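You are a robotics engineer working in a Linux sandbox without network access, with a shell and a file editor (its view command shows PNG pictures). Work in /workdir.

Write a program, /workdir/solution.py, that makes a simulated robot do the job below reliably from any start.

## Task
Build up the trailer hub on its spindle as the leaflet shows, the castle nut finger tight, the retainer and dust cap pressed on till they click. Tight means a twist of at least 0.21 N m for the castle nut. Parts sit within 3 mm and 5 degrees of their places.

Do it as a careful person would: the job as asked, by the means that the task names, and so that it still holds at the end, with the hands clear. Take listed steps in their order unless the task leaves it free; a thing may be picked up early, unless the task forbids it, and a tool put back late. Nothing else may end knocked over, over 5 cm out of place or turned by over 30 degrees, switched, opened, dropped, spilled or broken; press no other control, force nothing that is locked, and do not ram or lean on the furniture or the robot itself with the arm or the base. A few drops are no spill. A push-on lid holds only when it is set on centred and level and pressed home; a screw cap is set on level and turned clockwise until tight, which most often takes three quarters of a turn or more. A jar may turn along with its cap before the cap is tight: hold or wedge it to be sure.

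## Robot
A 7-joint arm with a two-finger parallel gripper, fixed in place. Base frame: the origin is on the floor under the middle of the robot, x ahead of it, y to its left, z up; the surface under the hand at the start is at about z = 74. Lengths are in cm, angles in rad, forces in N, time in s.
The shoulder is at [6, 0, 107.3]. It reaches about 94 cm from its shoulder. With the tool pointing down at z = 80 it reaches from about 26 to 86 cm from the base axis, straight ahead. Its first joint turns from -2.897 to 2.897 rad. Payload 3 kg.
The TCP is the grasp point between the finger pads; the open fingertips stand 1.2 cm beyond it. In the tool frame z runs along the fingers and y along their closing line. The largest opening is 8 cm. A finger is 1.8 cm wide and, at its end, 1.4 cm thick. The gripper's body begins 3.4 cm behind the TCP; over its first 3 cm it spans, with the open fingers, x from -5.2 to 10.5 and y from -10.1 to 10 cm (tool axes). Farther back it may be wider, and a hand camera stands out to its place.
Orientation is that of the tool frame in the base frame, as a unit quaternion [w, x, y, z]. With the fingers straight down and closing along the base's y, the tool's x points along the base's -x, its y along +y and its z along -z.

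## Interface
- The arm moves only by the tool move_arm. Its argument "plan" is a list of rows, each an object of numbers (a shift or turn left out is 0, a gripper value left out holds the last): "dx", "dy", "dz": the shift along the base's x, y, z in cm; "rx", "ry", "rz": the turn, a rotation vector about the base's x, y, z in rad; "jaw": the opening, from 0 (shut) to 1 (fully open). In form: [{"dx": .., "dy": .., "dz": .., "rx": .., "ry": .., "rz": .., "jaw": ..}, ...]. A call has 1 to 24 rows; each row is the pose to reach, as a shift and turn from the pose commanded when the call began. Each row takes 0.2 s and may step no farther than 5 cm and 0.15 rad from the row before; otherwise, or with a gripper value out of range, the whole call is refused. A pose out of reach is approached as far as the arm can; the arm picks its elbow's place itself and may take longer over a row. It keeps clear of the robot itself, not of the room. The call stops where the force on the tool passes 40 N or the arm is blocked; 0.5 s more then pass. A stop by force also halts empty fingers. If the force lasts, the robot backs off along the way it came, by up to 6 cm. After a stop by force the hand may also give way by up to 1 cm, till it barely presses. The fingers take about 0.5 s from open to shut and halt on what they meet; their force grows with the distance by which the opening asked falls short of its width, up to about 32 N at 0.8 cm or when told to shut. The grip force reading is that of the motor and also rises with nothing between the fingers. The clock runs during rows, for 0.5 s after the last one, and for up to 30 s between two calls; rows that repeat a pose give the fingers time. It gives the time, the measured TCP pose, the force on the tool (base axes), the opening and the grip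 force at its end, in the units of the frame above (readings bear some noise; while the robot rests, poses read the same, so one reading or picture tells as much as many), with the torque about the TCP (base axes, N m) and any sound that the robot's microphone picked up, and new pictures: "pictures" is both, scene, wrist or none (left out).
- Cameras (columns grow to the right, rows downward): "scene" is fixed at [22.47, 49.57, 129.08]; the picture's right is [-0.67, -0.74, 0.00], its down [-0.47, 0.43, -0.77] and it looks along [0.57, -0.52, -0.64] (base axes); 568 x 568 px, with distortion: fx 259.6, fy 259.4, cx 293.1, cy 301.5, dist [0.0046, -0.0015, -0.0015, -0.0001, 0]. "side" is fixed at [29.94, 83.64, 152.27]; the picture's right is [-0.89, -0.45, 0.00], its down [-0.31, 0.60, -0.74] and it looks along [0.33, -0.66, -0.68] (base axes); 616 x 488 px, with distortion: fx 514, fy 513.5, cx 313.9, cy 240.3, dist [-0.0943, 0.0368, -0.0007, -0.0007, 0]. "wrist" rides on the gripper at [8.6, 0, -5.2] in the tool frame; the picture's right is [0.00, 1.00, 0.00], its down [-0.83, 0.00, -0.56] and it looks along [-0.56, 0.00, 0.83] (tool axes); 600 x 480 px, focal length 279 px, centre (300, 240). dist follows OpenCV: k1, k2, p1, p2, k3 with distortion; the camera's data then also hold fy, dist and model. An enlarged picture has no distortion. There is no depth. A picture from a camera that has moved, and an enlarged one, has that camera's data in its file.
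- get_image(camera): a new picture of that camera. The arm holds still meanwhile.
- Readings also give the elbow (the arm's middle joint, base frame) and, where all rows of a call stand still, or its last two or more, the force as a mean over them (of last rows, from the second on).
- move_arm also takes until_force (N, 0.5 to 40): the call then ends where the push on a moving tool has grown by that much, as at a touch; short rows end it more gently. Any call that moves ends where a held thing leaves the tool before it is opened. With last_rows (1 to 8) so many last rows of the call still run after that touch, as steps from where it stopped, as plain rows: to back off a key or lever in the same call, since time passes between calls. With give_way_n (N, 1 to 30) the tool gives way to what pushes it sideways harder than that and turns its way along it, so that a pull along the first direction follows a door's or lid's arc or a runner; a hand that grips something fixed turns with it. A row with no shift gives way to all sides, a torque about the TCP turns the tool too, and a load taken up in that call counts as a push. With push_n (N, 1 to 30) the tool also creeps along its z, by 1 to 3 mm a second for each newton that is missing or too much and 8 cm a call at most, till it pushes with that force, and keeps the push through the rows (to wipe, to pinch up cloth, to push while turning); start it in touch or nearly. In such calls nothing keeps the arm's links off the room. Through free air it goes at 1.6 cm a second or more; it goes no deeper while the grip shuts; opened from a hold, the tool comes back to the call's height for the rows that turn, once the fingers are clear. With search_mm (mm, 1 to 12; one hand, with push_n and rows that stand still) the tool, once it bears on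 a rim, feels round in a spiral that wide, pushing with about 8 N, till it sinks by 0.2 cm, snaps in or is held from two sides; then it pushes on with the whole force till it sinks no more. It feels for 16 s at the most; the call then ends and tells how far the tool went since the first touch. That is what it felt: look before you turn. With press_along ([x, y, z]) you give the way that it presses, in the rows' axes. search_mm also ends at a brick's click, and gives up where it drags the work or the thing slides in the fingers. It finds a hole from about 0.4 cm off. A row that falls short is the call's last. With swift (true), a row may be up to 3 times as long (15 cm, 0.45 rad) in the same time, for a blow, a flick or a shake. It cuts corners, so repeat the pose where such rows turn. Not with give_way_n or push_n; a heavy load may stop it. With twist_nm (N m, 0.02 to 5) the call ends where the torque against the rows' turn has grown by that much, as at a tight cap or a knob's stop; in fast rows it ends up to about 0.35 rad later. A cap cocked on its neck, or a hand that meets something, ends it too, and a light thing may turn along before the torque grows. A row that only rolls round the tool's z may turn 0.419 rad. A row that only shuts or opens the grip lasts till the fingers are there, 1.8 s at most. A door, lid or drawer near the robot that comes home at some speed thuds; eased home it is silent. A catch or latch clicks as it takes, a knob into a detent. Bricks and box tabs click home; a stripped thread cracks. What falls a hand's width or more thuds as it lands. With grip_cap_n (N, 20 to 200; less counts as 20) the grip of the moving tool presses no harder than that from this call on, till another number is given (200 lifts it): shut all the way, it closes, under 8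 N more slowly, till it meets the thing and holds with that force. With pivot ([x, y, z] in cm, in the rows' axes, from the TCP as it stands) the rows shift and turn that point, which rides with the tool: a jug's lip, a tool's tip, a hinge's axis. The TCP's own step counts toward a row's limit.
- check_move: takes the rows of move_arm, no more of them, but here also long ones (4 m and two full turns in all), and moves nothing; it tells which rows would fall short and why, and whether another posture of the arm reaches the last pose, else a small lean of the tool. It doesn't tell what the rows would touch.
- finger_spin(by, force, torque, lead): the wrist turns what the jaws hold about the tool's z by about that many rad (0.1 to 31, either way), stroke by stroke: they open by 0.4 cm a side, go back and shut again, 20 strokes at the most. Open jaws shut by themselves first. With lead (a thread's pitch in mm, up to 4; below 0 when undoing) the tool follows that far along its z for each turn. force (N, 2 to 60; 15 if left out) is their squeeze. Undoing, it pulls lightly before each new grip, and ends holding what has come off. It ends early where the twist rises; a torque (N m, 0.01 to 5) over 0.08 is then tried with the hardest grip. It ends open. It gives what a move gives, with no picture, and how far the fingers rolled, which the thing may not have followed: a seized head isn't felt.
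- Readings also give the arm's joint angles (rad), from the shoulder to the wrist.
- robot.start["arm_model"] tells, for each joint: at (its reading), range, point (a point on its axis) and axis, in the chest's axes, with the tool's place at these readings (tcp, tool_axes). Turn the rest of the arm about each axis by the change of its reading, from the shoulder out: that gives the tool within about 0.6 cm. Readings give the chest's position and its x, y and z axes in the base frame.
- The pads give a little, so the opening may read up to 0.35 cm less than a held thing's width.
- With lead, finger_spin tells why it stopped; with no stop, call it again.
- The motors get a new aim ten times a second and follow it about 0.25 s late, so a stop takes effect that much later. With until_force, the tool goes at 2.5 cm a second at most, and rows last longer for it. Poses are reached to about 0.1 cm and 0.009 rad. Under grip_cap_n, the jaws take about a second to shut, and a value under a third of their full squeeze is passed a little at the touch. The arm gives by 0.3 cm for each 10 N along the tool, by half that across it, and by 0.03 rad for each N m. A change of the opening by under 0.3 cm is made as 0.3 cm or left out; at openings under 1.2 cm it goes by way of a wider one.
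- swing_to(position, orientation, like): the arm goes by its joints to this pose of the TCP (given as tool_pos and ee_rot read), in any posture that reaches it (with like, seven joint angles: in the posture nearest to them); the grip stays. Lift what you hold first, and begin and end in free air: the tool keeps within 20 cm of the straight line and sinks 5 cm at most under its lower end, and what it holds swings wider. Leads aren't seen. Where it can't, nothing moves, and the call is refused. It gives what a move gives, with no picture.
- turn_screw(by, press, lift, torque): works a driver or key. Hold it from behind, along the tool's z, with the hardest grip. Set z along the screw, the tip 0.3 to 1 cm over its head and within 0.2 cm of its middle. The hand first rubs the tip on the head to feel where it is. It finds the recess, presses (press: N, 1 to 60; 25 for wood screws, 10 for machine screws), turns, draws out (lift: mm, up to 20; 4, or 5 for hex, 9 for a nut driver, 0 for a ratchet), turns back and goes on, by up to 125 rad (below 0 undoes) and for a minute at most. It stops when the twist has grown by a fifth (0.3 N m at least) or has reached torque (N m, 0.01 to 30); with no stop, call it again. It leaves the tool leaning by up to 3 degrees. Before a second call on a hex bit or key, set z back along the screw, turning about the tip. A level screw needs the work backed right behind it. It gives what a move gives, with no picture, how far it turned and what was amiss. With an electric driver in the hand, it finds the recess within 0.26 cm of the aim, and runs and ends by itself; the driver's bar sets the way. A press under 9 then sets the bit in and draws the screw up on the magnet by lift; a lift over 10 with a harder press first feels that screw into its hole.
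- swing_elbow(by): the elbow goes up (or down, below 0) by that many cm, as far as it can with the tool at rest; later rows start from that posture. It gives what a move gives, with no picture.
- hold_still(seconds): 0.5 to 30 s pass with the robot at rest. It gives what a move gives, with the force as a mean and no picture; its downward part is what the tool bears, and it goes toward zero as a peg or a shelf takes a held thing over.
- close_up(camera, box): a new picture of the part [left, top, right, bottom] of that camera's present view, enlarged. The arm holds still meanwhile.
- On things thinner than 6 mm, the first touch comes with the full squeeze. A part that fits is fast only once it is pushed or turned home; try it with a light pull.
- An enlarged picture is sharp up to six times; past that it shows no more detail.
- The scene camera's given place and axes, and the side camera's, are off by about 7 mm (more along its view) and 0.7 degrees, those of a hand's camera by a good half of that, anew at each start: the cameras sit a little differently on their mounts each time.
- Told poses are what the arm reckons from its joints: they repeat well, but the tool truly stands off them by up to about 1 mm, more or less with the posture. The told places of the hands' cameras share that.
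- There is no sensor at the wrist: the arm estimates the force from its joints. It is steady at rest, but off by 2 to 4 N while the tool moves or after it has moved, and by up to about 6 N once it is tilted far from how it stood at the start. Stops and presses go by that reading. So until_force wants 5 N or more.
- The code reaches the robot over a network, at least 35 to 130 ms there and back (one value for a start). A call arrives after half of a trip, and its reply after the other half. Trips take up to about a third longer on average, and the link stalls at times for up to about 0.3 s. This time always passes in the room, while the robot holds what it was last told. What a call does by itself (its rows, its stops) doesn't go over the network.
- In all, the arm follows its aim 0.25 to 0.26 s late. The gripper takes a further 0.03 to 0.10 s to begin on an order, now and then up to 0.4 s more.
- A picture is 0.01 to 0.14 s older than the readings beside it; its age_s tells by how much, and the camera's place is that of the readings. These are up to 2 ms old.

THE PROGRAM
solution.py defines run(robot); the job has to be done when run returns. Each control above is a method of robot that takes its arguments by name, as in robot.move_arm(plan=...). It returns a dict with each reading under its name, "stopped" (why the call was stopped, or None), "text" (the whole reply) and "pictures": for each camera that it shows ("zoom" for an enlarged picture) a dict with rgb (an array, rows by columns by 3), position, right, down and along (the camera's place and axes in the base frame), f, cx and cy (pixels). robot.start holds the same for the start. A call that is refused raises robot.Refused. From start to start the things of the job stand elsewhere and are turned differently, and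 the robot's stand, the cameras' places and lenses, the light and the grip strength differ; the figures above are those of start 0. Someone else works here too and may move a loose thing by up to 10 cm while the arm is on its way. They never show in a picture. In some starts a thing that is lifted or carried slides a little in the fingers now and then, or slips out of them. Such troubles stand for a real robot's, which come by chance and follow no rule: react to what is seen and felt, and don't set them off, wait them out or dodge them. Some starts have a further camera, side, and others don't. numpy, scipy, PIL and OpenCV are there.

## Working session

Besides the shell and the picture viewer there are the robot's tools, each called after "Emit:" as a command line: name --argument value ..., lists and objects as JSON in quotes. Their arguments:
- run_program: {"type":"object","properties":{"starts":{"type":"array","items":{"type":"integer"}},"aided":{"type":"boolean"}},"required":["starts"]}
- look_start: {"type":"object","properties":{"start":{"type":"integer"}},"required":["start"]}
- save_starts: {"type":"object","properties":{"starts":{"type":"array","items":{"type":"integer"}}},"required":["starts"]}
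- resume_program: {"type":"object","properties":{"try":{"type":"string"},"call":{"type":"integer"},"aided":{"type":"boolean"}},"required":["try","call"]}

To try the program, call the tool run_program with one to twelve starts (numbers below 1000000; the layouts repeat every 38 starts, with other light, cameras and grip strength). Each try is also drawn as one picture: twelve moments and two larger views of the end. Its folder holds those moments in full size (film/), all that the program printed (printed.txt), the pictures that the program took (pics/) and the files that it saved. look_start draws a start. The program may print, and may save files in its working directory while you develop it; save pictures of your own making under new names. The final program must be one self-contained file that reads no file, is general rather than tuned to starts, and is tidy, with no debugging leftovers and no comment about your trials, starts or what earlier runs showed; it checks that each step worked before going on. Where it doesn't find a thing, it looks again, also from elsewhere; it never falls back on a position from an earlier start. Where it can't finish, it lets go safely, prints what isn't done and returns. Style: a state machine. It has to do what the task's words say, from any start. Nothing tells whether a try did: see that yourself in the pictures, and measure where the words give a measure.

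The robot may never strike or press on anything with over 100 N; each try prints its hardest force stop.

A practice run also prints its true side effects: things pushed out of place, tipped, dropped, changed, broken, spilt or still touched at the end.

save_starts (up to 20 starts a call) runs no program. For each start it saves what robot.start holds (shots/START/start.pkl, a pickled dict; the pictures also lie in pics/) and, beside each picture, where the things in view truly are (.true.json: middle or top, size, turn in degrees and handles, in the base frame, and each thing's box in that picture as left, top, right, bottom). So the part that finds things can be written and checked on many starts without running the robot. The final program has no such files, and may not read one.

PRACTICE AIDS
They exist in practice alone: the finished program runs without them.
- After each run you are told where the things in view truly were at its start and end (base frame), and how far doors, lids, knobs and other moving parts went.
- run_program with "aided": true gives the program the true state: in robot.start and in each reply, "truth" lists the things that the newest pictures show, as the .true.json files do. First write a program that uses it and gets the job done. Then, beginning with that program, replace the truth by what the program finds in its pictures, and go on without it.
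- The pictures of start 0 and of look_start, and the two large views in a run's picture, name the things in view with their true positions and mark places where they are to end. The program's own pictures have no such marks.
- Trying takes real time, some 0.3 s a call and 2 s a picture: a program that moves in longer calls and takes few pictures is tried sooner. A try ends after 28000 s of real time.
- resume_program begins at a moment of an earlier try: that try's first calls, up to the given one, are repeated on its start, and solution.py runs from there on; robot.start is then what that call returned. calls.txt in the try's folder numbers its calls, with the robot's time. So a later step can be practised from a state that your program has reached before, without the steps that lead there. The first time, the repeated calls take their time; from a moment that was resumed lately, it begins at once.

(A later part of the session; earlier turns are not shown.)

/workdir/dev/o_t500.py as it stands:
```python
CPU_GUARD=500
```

```bash
cd /workdir; cat src/d_job.py
```

```text
# ---------------------------------------------------------------- the job

SPINDLE_TOP = BENCH + SPINDLE.height
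HUB_RIM = BENCH + WHEEL_HUB.seat + HUB.height
CLEAR_HEIGHT = SPINDLE_TOP + 6.0         # with the TCP this high the hand passes over everything
SURVEY_HEIGHT = BENCH + 36.0
HOME, OVERHEAD = (-24, 0), (-2, 0)       # viewpoints lie so far ahead of and to the left of the spindle
VIEWPOINTS = [HOME, OVERHEAD, (-12, 22), (-12, -22), (-36, 18), (-36, -18)]
NUT_TORQUE, NUT_PITCH = 0.35, 1.5
TRIES_PER_PART = 20


class GiveUp(Exception):
    """The job can't be finished."""


def best_sighting(sightings):
    """The (part, pose) that the picture confirms best."""
    return max(sightings, key=lambda sighting: sighting[1].match)


class Job:
    """The state machine. Each state is a method that does one step, checks it and names the next state."""

    def __init__(self, robot):
        self.robot, self.arm = robot, Arm(robot)
        self.eye = Eye(self.arm)
        self.spindle = self.leaflet = self.chart = self.posture = None
        self.todo = list(PARTS)
        self.wanted = self.part = PARTS[0]     # the part that is due, and the one that is dealt with now
        self.places = {}                 # where the loose parts lie
        self.unconfirmed = []            # places where a part seemed to lie, but didn't show from close by
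        self.lost = set()                # parts that have had to be hunted for
        self.tries = dict.fromkeys(PARTS, 0)
        self.failed = []                 # poses of the tool that came to nothing
        self.grasp = None
        self.held = None                 # the part's pose in the tool frame
        self.secured = False             # the part has been screwed tight or pressed home

    def run(self):
        state = self.find_spindle
        try:
            while state:
                try:
                    state = state()
                except (Interrupted, self.robot.Refused) as mishap:
                    self.count_try(mishap)
                    state = self.recover
        except Exception as reason:      # whatever ends the job, the hand lets go safely
            self.stop(reason)

    # ---- what is known about the bench

    @property
    def fitted(self):
        return [part for part in PARTS if part not in self.todo]

    @property
    def missing(self):
        """The parts to look for. One that has been sought in vain can wait till it is due."""
        return [part for part in self.todo
                if part not in self.places and (self.tries[part] < 3 or part is self.todo[0])]

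    @property
    def holding(self):
        return bool(self.held) and not self.arm.lost_hold and self.arm.opening > self.part.width / 2

    @property
    def hub(self):
        """The hub's pose, loose or fitted, or None."""
        return self.seat_of(WHEEL_HUB) if WHEEL_HUB in self.fitted else self.places.get(WHEEL_HUB)

    @property
    def floor(self):
        """The lowest that the TCP can go over the spindle."""
        return HUB_RIM + TIP + 0.1 if WHEEL_HUB in self.fitted else SPINDLE_TOP - 3.0

    @property
    def carrying_height(self):
        return max(CLEAR_HEIGHT - 1, SPINDLE_TOP + 3.0 + self.held.foot[2])

    def work_axes(self, roll=0.0):
        return tool_axes(bearing(self.spindle.foot) + roll)

    def seat_of(self, part):
        return Pose(self.spindle.foot + part.seat * UP)

    def hiders(self):
        """What stands on the plate and may hide an edge."""
        return [(SPINDLE.inside, self.spindle)] + [(part.shape.inside, self.seat_of(part)) for part in self.fitted]

    def supports(self, part, point):
        """The heights of what the part may lie on near that point."""
        heights = [BENCH, BENCH + REST_HEIGHT] if part.shape is WASHER else [BENCH]
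        if level_distance(point, self.spindle.foot) < 9:
            heights.append(BENCH + PLATE_HEIGHT)
        if part is not WHEEL_HUB and self.hub and level_distance(point, self.hub.foot) < 7:
            heights.append(self.hub.foot[2] + FLANGE_HEIGHT)
        return heights

    def surroundings(self, without=(), fitted=()):
        """What is in the hand's way, without some loose parts, and with some more parts on the spindle."""
        middle = self.spindle.foot[:2]
        columns = [(*middle, 1.25, SPINDLE_TOP - 1.5), (*middle, 0.95, SPINDLE_TOP), (*middle, 3.5, BENCH + 3.8)]
        columns += [(*corner[:2], 1.6, BENCH + PLATE_HEIGHT)
                    for corner in self.spindle.place(box_points((-3.6, 3.6), (-5.6, 5.6), (0, 0), 3.6))]
        for part in PARTS:
            if part in self.fitted or part in fitted:
                columns += part.columns(self.seat_of(part))
            if part in self.places and part not in without:
                columns += part.columns(self.places[part])
        return Surroundings(columns, self.leaflet, self.failed)

    def grasp_of(self, part, without=(), fitted=()):
        """The cheapest way to get at the loose part."""
        place, surroundings = self.places[part], self.surroundings((part, *without), fitted)
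        if part is WHEEL_HUB and place.tilt > 1.0:
            return plan_tipping(HUB, place, surroundings) if place.lying else plan_toppling(place, surroundings)
        options = [plan_tipping(part.shape, place, surroundings)] if place.lying else []
        return min([*options, plan_grasp(part, place, surroundings)], key=lambda grasp: grasp.cost)

    # ---- looking

    def sight_spindle(self):
        """A view of the spindle, its pose there, and the points of it that show, with their pixels; or None."""
        for reach, step in ((0.8, 0.08), (3.0, 0.15)):
            view = self.eye.close(SPINDLE, self.spindle, reach + 0.5)
            right, down, along = view.camera()[1].T
            shifts = lattice((right, reach, step), (down, reach, step), (along, reach, 2.5 * step))
            pose = locate(view, SPINDLE, [self.spindle], shifts, freedom(0.5, 0.5, 0.5, 0.015, 0.015, 0.03), blur=2.5)
            if pose.match > GOOD_MATCH:
                points = view.visible(SPINDLE, pose)[0]
                return view, pose, points, view.project(pose.place(points))
        return None

    def fit_near(self, view, part, poses, reach):
        """The loose part's pose, within that level distance of one of these poses, which are alike in tilt."""
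        slack = 0.05 * (np.sin(poses[0].tilt) > 0.01)
        ways = freedom(0.3, 0.3, 0.08 + 2 * slack, slack, slack, 0.1 if part.shape.period else slack)
        shifts = level_grid(reach, max(0.1, reach / 25))
        return locate(view, part.shape, poses, shifts, ways, self.hiders(), blur=2.5, starts=2)

    def fit_resting(self, view, part, point, reach, tilts):
        """The loose part's pose, if its bulk shows near that point and it rests at one of these tilts."""
        shape, sight, fits = part.shape, view.camera()[0] - point, []
        for support, tilt in product(self.supports(part, point), tilts):
            poses = poses_at_tilt(shape, at_height(point, support + shape.depth(tilt)), tilt)
            for pose in poses:
                offset = pose.place(shape.bulk) - point
                pose.foot += sight * offset[2] / sight[2] - offset
            fits.append(self.fit_near(view, part, poses, reach))
        pose = best_of(fits)
        if on_rest(part, pose):
            pose.axes = turn(rail_yaw(view, pose) * UP)
        return pose

    def sight_loose(self, parts, guess, reach, fallen=True):
        """Which of these parts lies near the guess, and how: (part, pose). It may have fallen over."""
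        shape = parts[0].shape
        view, point = self.eye.close(shape, guess, reach + (3.5 if shape is WASHER else 1.0)), guess.place(shape.bulk)
        best = best_sighting([(part, self.fit_resting(view, part, point, reach, [0.0])) for part in parts])
        reach += 2.0 if shape is HUB else 0.5
        for kind, least_hint in enumerate((0.0, 0.25) if fallen else ()):
            if least_hint <= best[1].match < SURE_MATCH:
                other = best_sighting([(part, self.fit_resting(view, part, point, reach, part.shape.tilts[kind]))
                                       for part in parts])
                best = other if other[1].match > best[1].match + 0.1 else best
        return best

    def believes(self, part, pose):
        """Whether the sighting is good enough. Where one has misled before, it has to be better."""
        among_edges = any(level_distance(pose.foot, other.foot) < 11 for other in (self.spindle, self.hub) if other)
        if among_edges and self.eye.sees_edge_on(pose):
            return False
        return pose.match > GOOD_MATCH + 0.07 * sum(part.lies_alike(pose, other) for other in self.unconfirmed)

    def update_places(self, chart):
        """Checks the places of the loose parts against a wide picture, and looks closer at what is new.
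        Gives the places that have the colours of a missing part, but didn't show its shape."""
        def taken(foot):
            return any(level_distance(foot, self.places[part].foot) < part.shape.radius + 1 for part in seen)

        ahead, aside, _ = np.moveaxis(self.leaflet.local(chart.grid), -1, 0)
        room = np.minimum(np.maximum(-ahead, np.abs(aside) - LEAFLET_REACH),
                          level_distance(chart.grid, self.spindle.foot) - 2.6)
        candidates = {look: chart.places(look, room) for look in LOOKS if look in [p.look for p in self.todo]}
        seen = {part for part in self.todo if part in self.places
                and any(level_distance(foot, self.places[part].foot) < 1.2 for _, foot in candidates[part.look])}
        for fallen, look in product((False, True), candidates):
            for score, foot in candidates[look]:
                unseen = [part for part in self.todo if part.look == look and part not in seen]
                if not unseen or (fallen or score < 0.5) and all(part in self.places for part in unseen):
                    break
                if taken(foot):
                    continue
                guess = Pose(foot + UP * (REST_HEIGHT if look == "washer" else 0))
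                part, pose = self.sight_loose(unseen, guess, 2.0 if look == "hub" else 1.2, fallen)
                if part in self.places and level_distance(pose.foot, self.places[part].foot) > 3:
                    for twin in set(unseen) - set(self.places):    # the bearings differ only by which end is up
                        part, pose = twin, pose.overturned(part.shape)
                if self.believes(part, pose):
                    self.places[part] = pose
                    seen.add(part)
        return [foot for part in self.missing for score, foot in candidates[part.look]
                if score > 0.4 and not taken(foot)]

    def look_from(self, viewpoint):
        self.go_to_viewpoint(viewpoint)
        chart = BenchMap(self.eye.wide())
        if viewpoint == HOME:
            self.chart = chart
        return self.update_places(chart)

    def visit_hiding_places(self, part):
        """Goes to the plate, the hub and the leaflet's foot in turn, and yields the spots to look at there."""
        rings = [(self.spindle.foot, (5, 9))] + ([(self.hub.foot + FLANGE_HEIGHT * UP, (5,))] if self.hub else [])
        for (centre, radii), roll in product(rings, (0.0, 2.6)) if part is not WHEEL_HUB else ():
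            self.arm.travel(at_height(centre, CLEAR_HEIGHT + 6), tool_axes(bearing(centre) + roll), CLEAR_HEIGHT)
            yield [centre + radius * heading(angle) for radius in radii
                   for angle in np.linspace(0, 2 * np.pi, radius + 4, endpoint=False)]
        self.go_to_viewpoint(OVERHEAD)
        radius = part.shape.radius
        yield self.leaflet.place(lattice((ACROSS, LEAFLET_REACH + 2, max(radius, 3))) + 0.6 * radius * ALONG)

    def sight_held(self):
        """Measures how the part sits in the fingers. Tells whether it shows there."""
        part, hand = self.part, self.arm.pose
        squash = np.diag([1, min((self.arm.opening + 0.06) / part.width, 1) if part.squash else 1, 1])
        along, across, out = hand.axes.T
        guess = Pose(hand.place(self.held.foot * [1, 0, 1]), hand.axes @ squash @ self.held.axes)
        view = self.eye.close(part.shape, guess, 1.0)
        poses = [guess.moved(part.shape, np.r_[0.9 * out, swing * across]) for swing in span(0.48, 0.08)]
        shifts = lattice((along, 0.9, 0.07), (across, 0.1, 0.1), (out, 1.5, 0.07))
        ways = freedom(0.2, 0.05, 0.1, 0.02, 0.03, 0.05 * bool(part.shape.period), hand.axes)
        pose = locate(view, part.shape, poses, shifts, ways, self.hiders(), starts=6)
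        if pose.match > GOOD_MATCH:
            self.held = Pose(hand.local(pose.foot), np.linalg.inv(hand.axes @ squash) @ pose.axes)
        return pose.match > GOOD_MATCH

    def fit_seated(self, part):
        """The part's pose if it is level on the spindle, at or a little over its seat."""
        shape, seat = part.shape, self.seat_of(part)
        shifts = lattice((ALONG, 0.1, 0.05), (ACROSS, 0.1, 0.05), (UP, 1.1, 0.08)) + 0.8 * UP
        ways = freedom(0.03, 0.03, 0.2, 0.02, 0.02, 0.05 * bool(shape.period))
        poses = poses_at_tilt(shape, seat.middle(shape), 0.0)
        return locate(self.eye.close(shape, seat, 1.0), shape, poses, shifts, ways, self.hiders())

    def fit_hanging(self, part, tilts=(0.0, 0.2, 0.4, 0.6), reach=1.0, lowest=1.0):
        """The part's pose if it hangs anywhere on the spindle at one of these tilts."""
        shape, seat = part.shape, self.seat_of(part)
        lifts = np.arange(lowest, max(SPINDLE.height - part.seat, 0.5) + 1.5, 2.0)
        view = self.eye.close(shape, Pose(seat.foot + lifts.mean() * UP), 0.5 + reach + 0.6 * lifts.mean())
        poses = [pose for lift, tilt in product(lifts, tilts)
                 for pose in poses_at_tilt(shape, seat.middle(shape) + lift * UP, tilt)]
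        shifts = lattice((ALONG, reach, 0.125), (ACROSS, reach, 0.125), (UP, 1.0, 0.2))
        return locate(view, shape, poses, shifts, freedom(0.2, 0.2, 0.2, 0.07, 0.07, 0.1), self.hiders(), 3.0, starts=6)

    def sight_fitted(self, part):
        """The part's pose on the spindle, or None. What isn't plain to see has to show from two sides."""
        doubtful = []
        for roll in (0.0, 1.3, -1.3):
            self.arm.travel(at_height(self.spindle.foot, CLEAR_HEIGHT + 1), self.work_axes(roll), CLEAR_HEIGHT)
            seated = self.fit_seated(part)
            if seated.match > SURE_MATCH:
                return seated
            hanging = self.fit_hanging(part)
            pose = hanging if hanging.match > seated.match + 0.1 else seated
            if pose.match < GOOD_MATCH and part in self.lost and WHEEL_HUB in self.fitted:
                pose = self.fit_hanging(part, np.arange(2, 17) * np.pi / 16, 1.8, 0.2)    # it may lie cocked on the hub
            if pose.match > GOOD_MATCH:
                if any(part.lies_alike(pose, other) for other in doubtful):
< truncated lines 274-327 >
...            facing = self.spindle.local(hints[0])[:2] - [14, 0]
                self.look_from(tuple(0.75 * facing + 0.25 * np.array(viewpoint)))
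            if not self.missing:
                return self.choose
        return self.hunt

    def hunt(self):
        """Looks for a missing part where its colours don't give it away."""
        part = self.part = self.missing[0]
        self.count_try()
        self.lost.add(part)
        if self.sight_fitted(part):
            return self.inspect
        for spots in self.visit_hiding_places(part):
            poses = [self.sight_loose([part], Pose(spot), 1.8)[1] for spot in spots]
            poses = [pose for pose in poses if self.believes(part, pose)]
            if poses:
                self.places[part] = best_of(poses)
                break
        if self.todo[0] not in self.places:
            raise GiveUp(f"the {self.todo[0].name} wasn't found")
        return self.choose

    def choose(self):
        """Picks the next part. Before it come a part that the hub would shut in, and one that is in the way."""
        def shut_in(part):
            return self.grasp_of(part, movable, [WHEEL_HUB]).cost > self.grasp_of(part, movable).cost + 2

        def room_left_by(part):
            alone = Surroundings(part.columns(self.places[part]), self.leaflet, [])
            return alone.room(hand.foot[None], hand.axes[None], self.wanted.opening)

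        movable = [part for part in self.todo if part in self.places and self.tries[part] < 4]
        hub_fallen = bool(self.hub) and self.hub.tilt > 1.0
        self.wanted = WHEEL_HUB if hub_fallen else self.todo[0]
        if self.wanted is WHEEL_HUB and not hub_fallen:
            self.wanted = next((part for part in movable if part is not WHEEL_HUB and shut_in(part)), WHEEL_HUB)
        self.part, free = self.wanted, self.grasp_of(self.wanted, movable)
        if free.cost < min(self.grasp_of(self.wanted).cost - 4, NO_WAY):
            hand = free.tool_pose(self.wanted, self.places[self.wanted])
            self.part = min((part for part in movable if part is not self.wanted), key=room_left_by)
        return self.approach

    def approach(self):
        """Hovers over the part and looks again, since it may have been moved."""
        part = self.part
        self.count_try()
        self.arm.jaws(part.opening)
        for _ in range(4):
            place, self.grasp = self.places[part], self.grasp_of(part)
            if self.grasp.cost >= NO_WAY:
                raise GiveUp(f"the {part.name} is out of reach")
            self.failed.append(self.grasp.tool_pose(part, place))
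            self.arm.travel(self.failed[-1].foot + 7 * UP, self.grasp.axes, CLEAR_HEIGHT)
            pose = self.places[part] = self.sight_loose([part], place, 1.5)[1]
            if pose.match < GOOD_MATCH:
                self.unconfirmed.append(place)
                break
            self.failed.pop()
            if part.lies_alike(pose, place):
                return self.tip_up if self.grasp.stroke else self.grip
        del self.places[part]
        return self.survey

    def tip_up(self):
        """Pushes a part that has fallen over, so that it tips toward its foot."""
        arm, start = self.arm, self.grasp.tool_pose(self.part, self.places.pop(self.part))
        self.failed.append(start)
        arm.jaws(0)
        if not arm.lower(start.foot, start.axes, step=0.5):
            raise Interrupted("the fingers met something")
        arm.follow([np.r_[start.foot + shift, arm.aim[3:]] for shift in self.grasp.stroke], until_force=25)
        arm.rise(CLEAR_HEIGHT)
        self.let_go()
        return self.survey

    def grip(self):
        """Measures the part once more from close by, and takes it."""
        part, place = self.part, self.places[self.part]
        self.failed.append(self.grasp.tool_pose(part, place))
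        if not self.arm.lower(self.failed[-1].foot + 1.5 * UP, self.grasp.axes, step=0.5):
            raise Interrupted("the hand met something")
        place = self.fit_near(self.eye.close(part.shape, place, 1.3), part, [place], 0.6)
        del self.places[part]
        if place.match < GOOD_MATCH:
            raise Interrupted("the part isn't there")
        self.close_on(place)
        self.failed.pop()
        self.arm.go(self.arm.position + 2 * UP, step=1.0)
        return self.carry if part is self.todo[0] and self.grasp.direct else self.set_down

    def set_down(self):
        """Stands the part on a free spot as upright as the hand can, to grip it from straight above."""
        arm = self.arm
        surroundings = self.surroundings(fitted=[WHEEL_HUB])
        if self.wanted in self.places:   # the way to the part that is due has to stay free
            surroundings.columns.append((*self.places[self.wanted].foot[:2], 11.0, BENCH - 5))
        pose = plan_set_down(self.part, self.held, arm.pose, self.chart, surroundings)
        if not pose:
            raise GiveUp(f"there is no room to put down the {self.part.name}")
        self.failed.append(pose)
        arm.travel(pose.foot + 3 * UP, pose.axes, self.carrying_height)
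        self.failed.pop()
        arm.lower(pose.foot - 0.7 * UP, pose.axes, slack=1.3)
        axis = arm.axes @ self.held.axis
        if axis[2] < 0.3 and self.part.shape is not WIDE_END_UP:
            # It would fall back from its edge. Dragged over its rim, it swings on in the fingers.
            arm.move(arm.position - 1.8 * unit(axis * [1, 1, 0]), axes_of(arm.aim[3:] * [0.8, 0.8, 1]), step=0.1,
                     push_n=18, press_along=[0, 0, -1])
        self.let_go()
        arm.go(arm.position - 3 * arm.axes[:, 2], step=1.0)
        return self.survey

    def carry(self):
        """Brings the part over the spindle and measures how it sits in the fingers."""
        for roll, lift in ((0.0, 0), (1.2, 0), (-1.0, 6)):
            height = self.carrying_height + lift
            self.arm.travel(at_height(self.spindle.foot, height), self.work_axes(roll), height)
            if abs(self.arm.joints[2] - self.posture[2]) > 1.0:
                self.go_to_viewpoint(HOME)
                self.arm.travel(at_height(self.spindle.foot, height), self.work_axes(roll), height + 5)
            if not self.holding:
                break
            if self.sight_held():
                return self.put_on if self.held.axis[2] < -np.cos(0.35 + self.part.slant) else self.set_down
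        return self.recover

    def put_on(self):
        """Lowers the part over the spindle as far as the hand can follow, or till it bears.
        A ring that catches on an edge tips in the fingers: it is levelled and tried nearer to that edge."""
        arm, part, middle = self.arm, self.part, self.spindle.foot
        top = max([SPINDLE_TOP] + [self.seat_of(other).foot[2] + other.shape.height for other in self.fitted])
        arm.go(*self.tool_pose_for(at_height(middle, top + 0.8)), step=1.0, settle=1)
        for force in (6, 7, 8, 10, 12, 15):
            position, axes = self.tool_pose_for(at_height(middle, BENCH + part.touch))
            arm.feel_down(at_height(position, max(position[2] - 0.5, self.floor)), axes, force)
            if not self.holding:
                return self.recover
            if arm.position[2] < max(position[2], self.floor) + 0.25:
                return {"slip": self.release, "screw": self.screw, "press": self.press}[part.fitting]
            if not self.sight_held():
                break
            foot, lean = arm.pose.place(self.held.foot), (arm.axes @ self.held.axis) * [1, 1, 0]
            middle = foot - 0.03 * unit(lean) * (0.03 < np.linalg.norm(lean) < 0.2)
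            arm.go(*self.tool_pose_for(middle + 0.8 * UP), step=0.5, settle=1)
        self.count_try()
        return self.carry

    def release(self):
        self.let_go()
        return self.inspect

    def screw(self):
        for _ in range(4):
            stopped = self.arm.spin(1, NUT_TORQUE, NUT_PITCH)
            if stopped:
                self.secured = "torque asked" in stopped
                break
        self.let_go()
        return self.inspect

    def press(self):
        """Presses the held part on, harder and harder till it clicks."""
        for force in (10, 20, 30, 30):
            if not self.arm.heard_click:
                self.arm.push(force)
        self.secured = self.arm.heard_click
        self.arm.push(1)
        return self.release

    def press_top(self):
        """Presses the part home with the shut fingertips, which can press harder than a grip."""
        top = self.seat_of(self.part).place((self.part.shape.height + TIP) * UP)
        self.arm.jaws(0)
        self.arm.travel(top + 1.5 * UP, self.work_axes(), CLEAR_HEIGHT)
        self.arm.feel_down(top - 2.0 * UP, force=38, step=0.15)
        self.secured = True
        self.arm.move(top + 5.0 * UP)
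        self.let_go()
        return self.inspect

    def inspect(self):
        """Checks that the part is in its place."""
        part = self.part
        pose = self.sight_fitted(part)
        if "pop" in self.arm.sounds:
            self.secured, self.arm.sounds = False, ""
            if not pose and part is DUST_CAP:    # it may have taken the retainer with it
                self.part = NUT_RETAINER
                self.todo.insert(0, NUT_RETAINER)
                return self.inspect
        if not pose:
            return self.survey
        gap, level = pose.foot[2] - self.seat_of(part).foot[2], pose.tilt < 0.07
        sunk = pose.middle(part.shape)[2] + part.shape.depth(np.pi - pose.tilt) < self.floor - TIP + 0.3
        if part is self.todo[0]:
            if level and gap < 0.22 and (self.secured or part.fitting == "slip") or sunk:
                self.places.pop(part, None)
                self.todo.remove(part)   # a ring that has sunk out of the fingers' reach is seated by the next part
                return self.survey if self.todo else self.finish
            if level and gap < 0.7 and part.fitting == "press" and not self.secured:
                return self.press_top
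        self.count_try()
        self.grasp = plan_grasp(part, pose, self.surroundings(), self.floor)
        self.places[part] = pose
        return self.take_off

    def take_off(self):
        """Takes back the part that sits wrongly on the spindle."""
        arm, part, place = self.arm, self.part, self.places.pop(self.part)
        if self.grasp.cost >= NO_WAY:
            raise GiveUp(f"the {part.name} sits wrongly and can't be gripped")
        self.failed.append(self.grasp.tool_pose(part, place))
        arm.jaws(part.opening)
        arm.travel(self.failed[-1].foot + 3 * UP, self.grasp.axes, CLEAR_HEIGHT)
        self.close_on(place)
        self.failed.pop()
        if part.fitting == "screw" and place.foot[2] < SPINDLE_TOP - 0.2:
            for _ in range(4):
                arm.spin(-1, 3 * NUT_TORQUE, NUT_PITCH)
                if arm.opening < part.width + 0.5:
                    break
            arm.jaws(0)
        arm.go(arm.position + 2 * UP, step=0.5)
        return self.carry if part is self.todo[0] and self.grasp.direct else self.set_down

    def recover(self):
        """After a mishap: puts down what is still held, or else looks where the part has got to."""
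        where = self.arm.position
        if not self.holding:
            self.let_go()
        if self.arm.stuck:
            self.arm.unwind(CLEAR_HEIGHT)
        if self.holding:
            return self.set_down
        self.arm.rise(CLEAR_HEIGHT)
        if not self.leaflet:
            return self.find_spindle
        return self.inspect if level_distance(where, self.spindle.foot) < 6 else self.survey

    def finish(self):
        self.arm.move(at_height(self.arm.position, SURVEY_HEIGHT))
        print("The hub is built up.")

    # ---- helpers of the states

    def count_try(self, mishap=None):
        self.tries[self.part] += 1
        if self.tries[self.part] > TRIES_PER_PART:
            raise GiveUp(mishap or f"the {self.part.name} couldn't be fitted")

    def close_on(self, place):
        """Lowers the open fingers round the part and shuts them on it. If they don't get all the way down,
        they may still take its top, or at least shove it off what it leans on."""
        part, arm, goal = self.part, self.arm, self.grasp.tool_pose(self.part, place)
        arm.go(goal.foot + 1.5 * UP, goal.axes, step=1.0)
        if not arm.lower(goal.foot, goal.axes, step=0.1):
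            arm.go(arm.position + 0.15 * UP)
            self.grasp.direct = False
        arm.jaws(part.width - part.squash if part.squash else 0)
        if abs(arm.opening - part.width + part.squash) > 0.6:
            raise Interrupted("the fingers missed the part")
        middle = arm.pose.local(place.middle(part.shape)) * [1, 0, 1]
        self.held = pose_about(part.shape, middle, arm.axes.T @ place.axes)
        arm.sounds, arm.lost_hold, self.secured = "", False, False

    def tool_pose_for(self, foot):
        """The tool's position and axes with the held part level and its foot at that point."""
        axes = turn(-lean_of(self.work_axes() @ self.held.axis)) @ self.work_axes()
        return foot - axes @ self.held.foot, axes

    def let_go(self):
        """Opens the fingers. A pad that clings to the part drags the hand aside, and is twisted off."""
        arm, hand = self.arm, self.arm.pose
        if self.holding:
            arm.jaws(self.part.width + 1.0)
            for roll in (0.3, -0.3, 0.6):
                if level_distance(arm.position, hand.foot) > 0.25:
                    arm.move(hand.foot, turn(roll * UP) @ hand.axes)
        arm.jaws(self.part.width + 2.3)
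        self.held = None

    def go_to_viewpoint(self, viewpoint):
        """The tool truly stands a little off its told pose, differently in each posture of the arm.
        So at home the arm goes back to the posture that it had after the calibration."""
        out = (self.spindle.place(np.r_[viewpoint, 0]) - SHOULDER) * [1, 1, 0]
        position = at_height(SHOULDER + unit(out) * np.clip(np.linalg.norm(out), 30, 72), SURVEY_HEIGHT)
        self.arm.travel(position, tool_axes(self.spindle.yaw), CLEAR_HEIGHT + 4 * self.holding)
        if self.posture is None:
            self.posture = self.arm.joints
        elif viewpoint == HOME and abs(self.arm.joints[2] - self.posture[2]) > 0.2:
            self.arm.swing(self.arm.pose, self.posture)

    def stop(self, reason):
        """Puts down what is held, takes the hand away and tells what isn't done."""
        with suppress(Exception):
            if self.holding:
                self.set_down()
        with suppress(Interrupted, self.robot.Refused):
            if self.holding:
                self.arm.feel_down(at_height(self.arm.position, BENCH))
            self.let_go()
            self.arm.rise(CLEAR_HEIGHT)
        print(f"Stopped: {reason}. Not fitted: {', '.join(part.name for part in self.todo)}.")


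def run(robot):
    Job(robot).run()
```

```bash
cd /workdir; head -c 9000 runs/112_start29/calls.txt; cat dev/build.py; ls dev
```

```text
1 0.1 s get_image
2 0.2 s get_image
3 0.5 s close_up
4 6.6 s close_up
5 12.0 s close_up
6 20.1 s move_arm
7 20.4 s get_image
8 20.6 s close_up
9 27.4 s move_arm
10 27.5 s close_up
11 31.0 s move_arm
12 31.3 s close_up
13 36.2 s move_arm
14 39.2 s move_arm
15 39.3 s close_up
16 42.2 s move_arm
17 42.3 s close_up
18 47.6 s move_arm
19 47.7 s close_up
20 50.9 s move_arm
21 51.0 s close_up
22 52.3 s move_arm
23 54.7 s move_arm
24 54.8 s get_image
25 58.2 s move_arm
26 58.3 s get_image
27 61.5 s move_arm
28 61.6 s get_image
29 62.2 s close_up
30 62.6 s close_up
31 63.0 s close_up
32 64.0 s close_up
33 65.6 s close_up
34 66.2 s close_up
35 66.4 s close_up
36 67.4 s close_up
37 68.9 s move_arm
38 71.3 s move_arm
39 72.9 s move_arm
40 73.0 s close_up
41 76.3 s move_arm
42 76.4 s close_up
43 77.5 s move_arm
44 81.1 s move_arm
45 82.3 s move_arm
46 83.5 s move_arm
47 85.3 s move_arm
48 87.7 s move_arm
49 87.8 s close_up
50 90.5 s move_arm
51 95.1 s move_arm
52 96.1 s move_arm
53 97.1 s move_arm
54 98.1 s move_arm
55 99.4 s move_arm
56 100.6 s move_arm
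57 100.7 s close_up
58 103.3 s move_arm
59 103.4 s get_image
60 105.0 s move_arm
61 109.7 s move_arm
62 112.5 s move_arm
63 114.1 s move_arm
64 114.2 s close_up
65 116.7 s move_arm
66 119.4 s move_arm
67 120.2 s move_arm
68 121.7 s move_arm
69 126.4 s move_arm
70 129.6 s move_arm
71 129.7 s get_image
72 130.9 s move_arm
73 135.7 s move_arm
74 138.1 s move_arm
75 139.8 s move_arm
76 139.9 s close_up
77 142.6 s move_arm
78 145.4 s move_arm
79 146.6 s move_arm
80 148.0 s move_arm
81 152.6 s move_arm
82 155.4 s move_arm
83 155.5 s get_image
84 157.5 s move_arm
85 162.2 s move_arm
86 165.0 s move_arm
87 166.6 s move_arm
88 166.7 s close_up
89 168.2 s move_arm
90 170.8 s move_arm
91 172.1 s move_arm
92 173.5 s move_arm
93 178.2 s move_arm
94 181.4 s move_arm
95 181.5 s get_image
96 183.1 s move_arm
97 184.8 s move_arm
98 186.2 s move_arm
99 186.3 s close_up
100 190.9 s move_arm
101 191.0 s close_up
102 192.1 s move_arm
103 195.9 s move_arm
104 197.5 s move_arm
105 198.7 s move_arm
106 200.6 s move_arm
107 202.2 s move_arm
108 203.8 s move_arm
109 207.3 s move_arm
110 208.3 s move_arm
111 209.3 s move_arm
112 210.7 s move_arm
113 212.3 s move_arm
114 214.7 s move_arm
115 214.8 s get_image
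116 215.4 s close_up
117 219.2 s move_arm
118 223.9 s move_arm
119 226.1 s move_arm
120 227.5 s move_arm
121 228.8 s move_arm
122 230.3 s move_arm
123 234.9 s move_arm
124 237.5 s move_arm
125 237.6 s get_image
126 239.1 s move_arm
127 243.9 s move_arm
128 246.1 s move_arm
129 248.3 s move_arm
130 249.7 s move_arm
131 251.1 s move_arm
132 255.7 s move_arm
133 258.3 s move_arm
134 258.4 s get_image
135 259.7 s move_arm
136 264.5 s move_arm
137 267.1 s move_arm
138 268.8 s move_arm
139 268.9 s close_up
140 272.1 s move_arm
141 274.8 s move_arm
142 276.1 s move_arm
143 277.5 s move_arm
144 282.1 s move_arm
145 285.3 s move_arm
146 285.4 s get_image
147 286.9 s move_arm
148 291.6 s move_arm
149 293.9 s move_arm
150 296.1 s move_arm
151 297.5 s move_arm
152 298.9 s move_arm
153 303.5 s move_arm
154 306.1 s move_arm
155 306.2 s get_image
156 307.7 s move_arm
157 312.4 s move_arm
158 315.2 s move_arm
159 316.8 s move_arm
160 316.9 s close_up
161 319.8 s move_arm
162 322.2 s move_arm
163 323.0 s move_arm
164 324.4 s move_arm
165 329.0 s move_arm
166 332.2 s move_arm
167 332.3 s get_image
168 333.8 s move_arm
169 338.4 s move_arm
170 340.7 s move_arm
171 342.1 s move_arm
172 343.4 s move_arm
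173 345.2 s move_arm
174 349.8 s move_arm
175 352.4 s move_arm
176 352.5 s get_image
177 354.4 s move_arm
178 359.2 s move_arm
179 361.9 s move_arm
180 363.5 s move_arm
181 363.6 s close_up
182 366.4 s move_arm
183 367.9 s move_arm
184 369.1 s move_arm
185 370.7 s move_arm
186 375.5 s move_arm
187 378.7 s move_arm
188 378.8 s get_image
189 380.3 s move_arm
import sys,re
src=''.join(open(f'/workdir/src/{n}.py').read() for n in ('a_vision','b_arm','c_plan','d_job'))
open('/workdir/dev/prog.py','w').write(src)
if 'final' not in sys.argv:
    st=src[src.index('# ---- states'):]
    if '# ---- helpers' in st: st=st[:st.index('# ---- helpers')]
    states=[n for n in re.findall(r'    def (\w+)\(self\):',st) if n!='let_go']
    src+='\nSTATES_FOR_HOOK='+repr(states)+open('/workdir/dev/hook.py').read()
    for a in sys.argv[1:]:
        src+='\n'+open(a).read()
open('/workdir/solution.py','w').write(src)
compile(src,'solution.py','exec'); print('built',len(src.splitlines()))
addplace.py
base.py
build.py
cal0.npy
ed.py
fit1.py
fit2.py
geo.py
hook.py
kin.py
lab.py
layouts.pkl
mont.py
o_drop.py
o_fault.py
o_flip.py
o_hubdrop.py
o_lenient.py
o_noise.py
o_stop1.py
o_t.py
o_t500.py
prog.py
resume.py
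show.py
summ.py
t.py
t_bias.py
t_drift.py
t_hub.py
t_plan.py
t_rand.py
t_rings.py
t_sets.py
t_spot.py
t_stat.py
t_stud.py
t_weak.py
x_c2.py
x_c3.py
x_cling.py
x_lib.py
x_roll.py
```

```bash
cd /workdir; python dev/build.py dev/o_t500.py; cat dev/hook.py; sed -n 270,330p src/d_job.py; cat dev/lab.py
```

```text
built 1732


# ======== development hook (never part of the final program)
import pickle as _pk, time as _tm
np.set_printoptions(precision=2, suppress=True, linewidth=200)
_LOG = []
CPU_GUARD = 1500
_OUT = open('dev.txt', 'w'); _print = print; _BRIEF = []


def print(*a):
    line = ' '.join(map(str, a)); _OUT.write(line + '\n'); _OUT.flush()
    if line.startswith(('Stopped', 'The hub', 'END')): _print(line[:200])


_LAST = {}
_NAMES = {id(v): k for k, v in list(globals().items()) if isinstance(v, Shape)}
_TRUE = {"SEAL": "seal", "NARROW_END_UP": "bearing", "WIDE_END_UP": "bearing", "HUB": "hub", "WASHER": "washer", "NUT": "castle", "RETAINER": "retainer", "CAP": "cap"}


def _snap():
    j = _LAST.get('job')
    if not j or not j.spindle: return {}
    return dict(mount=j.eye.mount.copy(), spindle=(j.spindle.foot.copy(), j.spindle.axes.copy()), todo=[PARTS.index(p) for p in j.todo], part=PARTS.index(j.part),
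                places={PARTS.index(p): (q.foot.copy(), q.axes.copy()) for p, q in j.places.items()}, leaflet=j.leaflet and (j.leaflet.foot.copy(), j.leaflet.axes.copy()),
                held=j.held and (j.held.foot.copy(), j.held.axes.copy()), opening=j.arm.opening)


class _Spy:
    def __init__(s, robot):
        s._r = robot; s.start = robot.start; s.Refused = robot.Refused; s.n = 0

    def __getattr__(s, name):
        f = getattr(s._r, name)

        def call(**kw):
            if _tm.process_time() > CPU_GUARD: raise SystemError('cpu guard')
            try:
                r = f(**kw)
            except s._r.Refused as e:
                print('   REFUSED', name, str(e)[:200]); raise
            s.n += 1; _LAST['n'] = s.n
            if 'tool_pos' in r: _LAST['r'] = r
            if name in ('get_image', 'close_up'):
                pic = dict(list(r['pictures'].values())[0])
                pic['rgb'] = cv2.imencode('.png', pic['rgb'])[1]
                _LOG.append(dict(pic=pic, **_snap(), truth=r.get('truth'), n=s.n, state=_LAST.get('state'), fits=[],
                                 joints={k: v for k, v in _LAST.get('r', s.start).items() if 'joint' in k or 'elbow' in k or k == 'time'}, p=_LAST.get('r', s.start)['tool_pos'], q=_LAST.get('r', s.start)['ee_rot']))
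            else:
                odd = {k: v for k, v in r.items() if k in ('stopped', 'heard', 'fingers rolled') and v or 'reach' in k}
                if odd or 'push_n' in kw or name == 'finger_spin':
                    print('     ', s.n, name, {k: v for k, v in kw.items() if k != 'plan'}, 'p', r['tool_pos'], 'F', r['force'], 'op', r['opening'], str(odd).replace("'stopped': ", '').replace('stopped in ', '').replace('the force on the tool changed by as much as was asked', 'touch').replace('; the commanded pose is now the measured one', '')[:70])
            return r
        return call


_locate = locate
_QUIET = [0]


def _note(view, shape, out, hiders, tag):
    name = _NAMES.get(id(shape), '?'); e = _LOG[-1]; note = ''
    if e['truth'] and name in _TRUE:
        ts = [t for t in e['truth'] if _TRUE[name] in t['name'] and 'rest' not in t['name']]
        if ts:
            mid = out.middle(shape)
            t = min(ts, key=lambda t: np.linalg.norm(mid - t['centre']))
            note = f"err {mid - t['centre']} true tilt {t.get('tilt')}"
    e['fits'].append(dict(shape=name, foot=out.foot.copy(), axes=out.axes.copy(), match=out.match, mount=view.mount.copy(),
                          px=view.project(out.place(view.visible(shape, out, hiders)[0]))))
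    print(f"    {tag}[{len(_LOG) - 1}] {name} {out.foot} tilt {np.degrees(out.tilt):.1f} m {out.match:.2f} {note}")


def locate(view, shape, poses, shifts, ways, hiders=(), *a, **kw):
    out = _locate(view, shape, poses, shifts, ways, hiders, *a, **kw)
    if not _QUIET[0]: _note(view, shape, out, hiders, 'fit')
    return out


_fit_resting = Job.fit_resting


def _resting(self, view, part, point, reach, tilts):
    _QUIET[0] = 1
    try: out = _fit_resting(self, view, part, point, reach, tilts)
    finally: _QUIET[0] = 0
    _note(view, part.shape, out, self.hiders(), 'fit' if len(tilts) == 1 else 'fallen')
    return out


Job.fit_resting = _resting


def _wrap(name):
    f = getattr(Job, name)

    def state(self):
        _LAST['job'] = self
        _LAST['state'] = name + ' ' + (self.part.name if self.part else '')
        r = _LAST.get('r', {})
        print(f"[{_LAST.get('n')}] t={r.get('time')} {_LAST['state']} p {self.arm.position} op {self.arm.opening}" + (f" held {self.held.foot} {self.held.axes[:, 2]}" if self.held else ''))
        try:
            return f(self)
        except (Interrupted, GiveUp) as e:
            print('   !!', type(e).__name__, e); raise
        finally:
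            if name == 'calibrate': print('    mount', self.eye.mount * [1, 1, 1, 100, 100, 100], 'spindle', self.spindle.foot, round(self.spindle.yaw, 3))
            if name == 'approach' and self.grasp: g = self.grasp; print(f"    grasp roll {wrap(attitude(self.arm.position, g.axes)[2] - bearing(self.arm.position)):.2f} tilt {np.arcsin(-g.axes[2, 0]):.2f} shift {g.shift} cost {g.cost:.1f} direct {g.direct}")
            if name == 'survey' and self.leaflet and 'leaf' not in _LAST: _LAST['leaf'] = 1; print('    leaflet', self.spindle.local(self.leaflet.foot), round(wrap(self.leaflet.yaw - self.spindle.yaw), 3), round(self.leaflet.match, 2))
    setattr(Job, name, state)


for _n in STATES_FOR_HOOK:
    _wrap(_n)


def run(robot):
    job = Job(_Spy(robot))
    try:
        job.run()
    finally:
        print('END t', _LAST.get('r', {}).get('time'), 'calls', _LAST.get('n'), 'pictures', len(_LOG), 'cpu', round(_tm.process_time()))
        _pk.dump(_LOG, open('log.pkl', 'wb'))
            if pose.match < GOOD_MATCH and part in self.lost and WHEEL_HUB in self.fitted:
                pose = self.fit_hanging(part, np.arange(2, 17) * np.pi / 16, 1.8, 0.2)    # it may lie cocked on the hub
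            if pose.match > GOOD_MATCH:
                if any(part.lies_alike(pose, other) for other in doubtful):
                    return pose
                doubtful.append(pose)
        return None

    # ---- states

    def find_spindle(self):
        for angle in (None, 0.4, -0.1, 0.9, -0.6, 1.4):
            if angle is not None:
                viewpoint = at_height(SHOULDER + 33 * heading(angle), SURVEY_HEIGHT)
                self.arm.travel(viewpoint, tool_axes(angle), SURVEY_HEIGHT)
            for _, foot in BenchMap(self.eye.wide()).places("spindle"):
                view = self.eye.close(SPINDLE_AND_PLATE, Pose(foot), 4.0)
                poses = [Pose(foot, turn(yaw * UP)) for yaw in bearing(foot) + span(np.pi / 2, 0.05)]
                shifts = lattice((ALONG, 3.5, 0.2), (ACROSS, 3.5, 0.2), (UP, 1.0, 1.0))
                pose = locate(view, SPINDLE_AND_PLATE, poses, shifts, freedom(1, 1, 1, 0.007, 0.007, 0.1),
                              blur=2.5, reaches=(6, 4, 4))
                if pose.match > FAINT_MATCH:
                    self.spindle = Pose(at_height(pose.foot, BENCH), turn(pose.yaw * UP))
                    return self.calibrate
        raise GiveUp("the spindle wasn't found")

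    def calibrate(self):
        """Looks at the spindle from several sides, to learn its place and the camera's."""
        facing, sightings = bearing(self.spindle.foot), []
        for back, above, roll in ((16, 17, 0), (0, 12, -1.5), (0, 8, 2.6), (0, 2, 1.5), (0, 2, -1.2), (0, 1, 0)):
            position = at_height(self.spindle.foot - back * heading(facing), SPINDLE_TOP + above)
            with suppress(Interrupted):
                self.arm.travel(position, tool_axes(facing + roll), position[2])
                sighting = self.sight_spindle()
                if sighting:
                    sightings.append(sighting)
                    self.spindle = self.eye.calibrate(sightings)
        if len(sightings) < 4:
            raise Interrupted("the spindle couldn't be measured")
        return self.find_leaflet

    def find_leaflet(self):
        """The hand has to keep clear of the leaflet. Looks from further places as long as its corners are hidden."""
        sightings = []
        for viewpoint in VIEWPOINTS:
            self.go_to_viewpoint(viewpoint)
            sightings.append(BenchMap(self.eye.wide()).leaflet(self.spindle))
            if sightings[-1].match > SURE_MATCH:
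                break
        self.leaflet = best_of(sightings)
        return self.survey

    def survey(self):
        """Looks over the bench, from further places as long as a part is missing."""
        for viewpoint in VIEWPOINTS:
            hints = self.look_from(viewpoint)
            if hints:                    # once more, from where the likeliest place shows well
                facing = self.spindle.local(hints[0])[:2] - [14, 0]
                self.look_from(tuple(0.75 * facing + 0.25 * np.array(viewpoint)))
            if not self.missing:
                return self.choose
import sys,importlib,types,time; sys.path.insert(0,'/workdir/dev')
from show import *
from prog import *
import prog
np.set_printoptions(precision=2,suppress=True,linewidth=180)
def view_of(l,mount=None):
    pic=dict(l['pic']); pic['rgb']=rgb(l)
    return View(pic,(l['mount'] if 'mount' in l else l['fits'][0]['mount']) if mount is None else mount)
def hand_of(l): return Pose(np.array(l['p'],float),Rotation.from_quat(np.roll(l['q'],-1)).as_matrix())
def overlay(v,shape,pose,hiders=(),k=1):
    im=cv2.resize(v.rgb,None,fx=k,fy=k,interpolation=cv2.INTER_CUBIC)
    for p in (v.project(pose.place(v.visible(shape,pose,hiders)[0]))+0.5)*k-0.5: cv2.circle(im,(int(p[0]*8),int(p[1]*8)),10,(0,255,255),-1,cv2.LINE_AA,3)
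    return im[::-1,::-1]
def job_of(l):
    j=Job.__new__(Job); v=view_of(l)
    j.eye=types.SimpleNamespace(close=lambda *a:v,wide=lambda:v,mount=v.mount)
    h=hand_of(l); j.arm=types.SimpleNamespace(pose=h,opening=l.get('opening'),axes=h.axes,position=h.foot)
    j.failed=[]; j.tries=dict.fromkeys(PARTS,0)
    if 'spindle' in l:
        j.spindle=Pose(*l['spindle']); j.todo=[PARTS[k] for k in l['todo']]; j.part=PARTS[l['part']]
        j.places={PARTS[k]:Pose(*p) for k,p in l['places'].items()}; j.held=l['held'] and Pose(*l['held'])
        j.leaflet=None if l["leaflet"] is None else Pose(*l["leaflet"]) if isinstance(l["leaflet"],tuple) else Pose(l["leaflet"],j.spindle.axes)
    else:
        j.spindle=Pose(np.array([0,0,74.])); j.todo=list(PARTS); j.places={}
    return j,v
KEY=['seal','bearing','hub','bearing','washer','castle','retainer','cap']
def truth_of(l,part,near):
    ts=[t for t in l['truth'] or [] if KEY[PARTS.index(part)] in t['name'] and 'rest' not in t['name']]
    return min(ts,key=lambda t:np.linalg.norm(near-t['centre'])) if ts else None
def runs(pat): return [d.split('/')[-1] for d in sorted(glob.glob('/workdir/runs/'+pat))]
def load(run):
    L=pickle.load(open('/workdir/runs/'+run+'/log.pkl','rb'))
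    for i,l in enumerate(L): l['i']=i; l['run']=run
    return L
```

Emit:
run_program --starts '[67]'

```text
start 67: the program ran to its end; ended at 637 s after 324 calls; force stops 0; side effects: none; picture: runs/113_start67/film.png
truly, at the start (base frame, cm): grease seal middle [59.3, 51.3, 74.4], turned -107.0 degrees; taper bearing middle [90.7, 24.1, 74.7], turned 152.0 degrees; wheel hub middle [58.6, 29.4, 78.0], turned 11.0 degrees; taper bearing middle [65.8, 14.9, 74.8], turned 128.0 degrees; spindle washer middle [57.0, 1.2, 75.7], turned 59.0 degrees; castle nut middle [77.2, 13.5, 74.9], turned -178.0 degrees; nut retainer middle [85.0, 31.1, 74.5], turned -113.0 degrees; dust cap middle [73.0, 40.9, 75.6], turned 15.0 degrees; washer rest middle [57.0, 1.2, 74.8], turned -31.0 degrees
truly, at the end (base frame, cm): grease seal middle [73.0, 25.0, 78.2], turned -139.0 degrees; taper bearing middle [73.0, 25.0, 79.5], turned -23.0 degrees; wheel hub middle [73.0, 25.0, 82.4], turned 22.0 degrees; taper bearing middle [73.0, 25.0, 85.0], turned 11.0 degrees; spindle washer middle [73.0, 25.0, 85.9], turned 128.0 degrees; castle nut middle [73.0, 25.0, 86.9], turned 160.0 degrees; nut retainer middle [73.0, 25.0, 88.0], turned -160.0 degrees; dust cap middle [73.0, 25.0, 87.4], turned 95.0 degrees; leaflet middle [105.7, 31.6, 87.3], turned -89.0 degrees
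The hub is built up.
END t 636.7 calls 324 pictures 81 cpu 58
```

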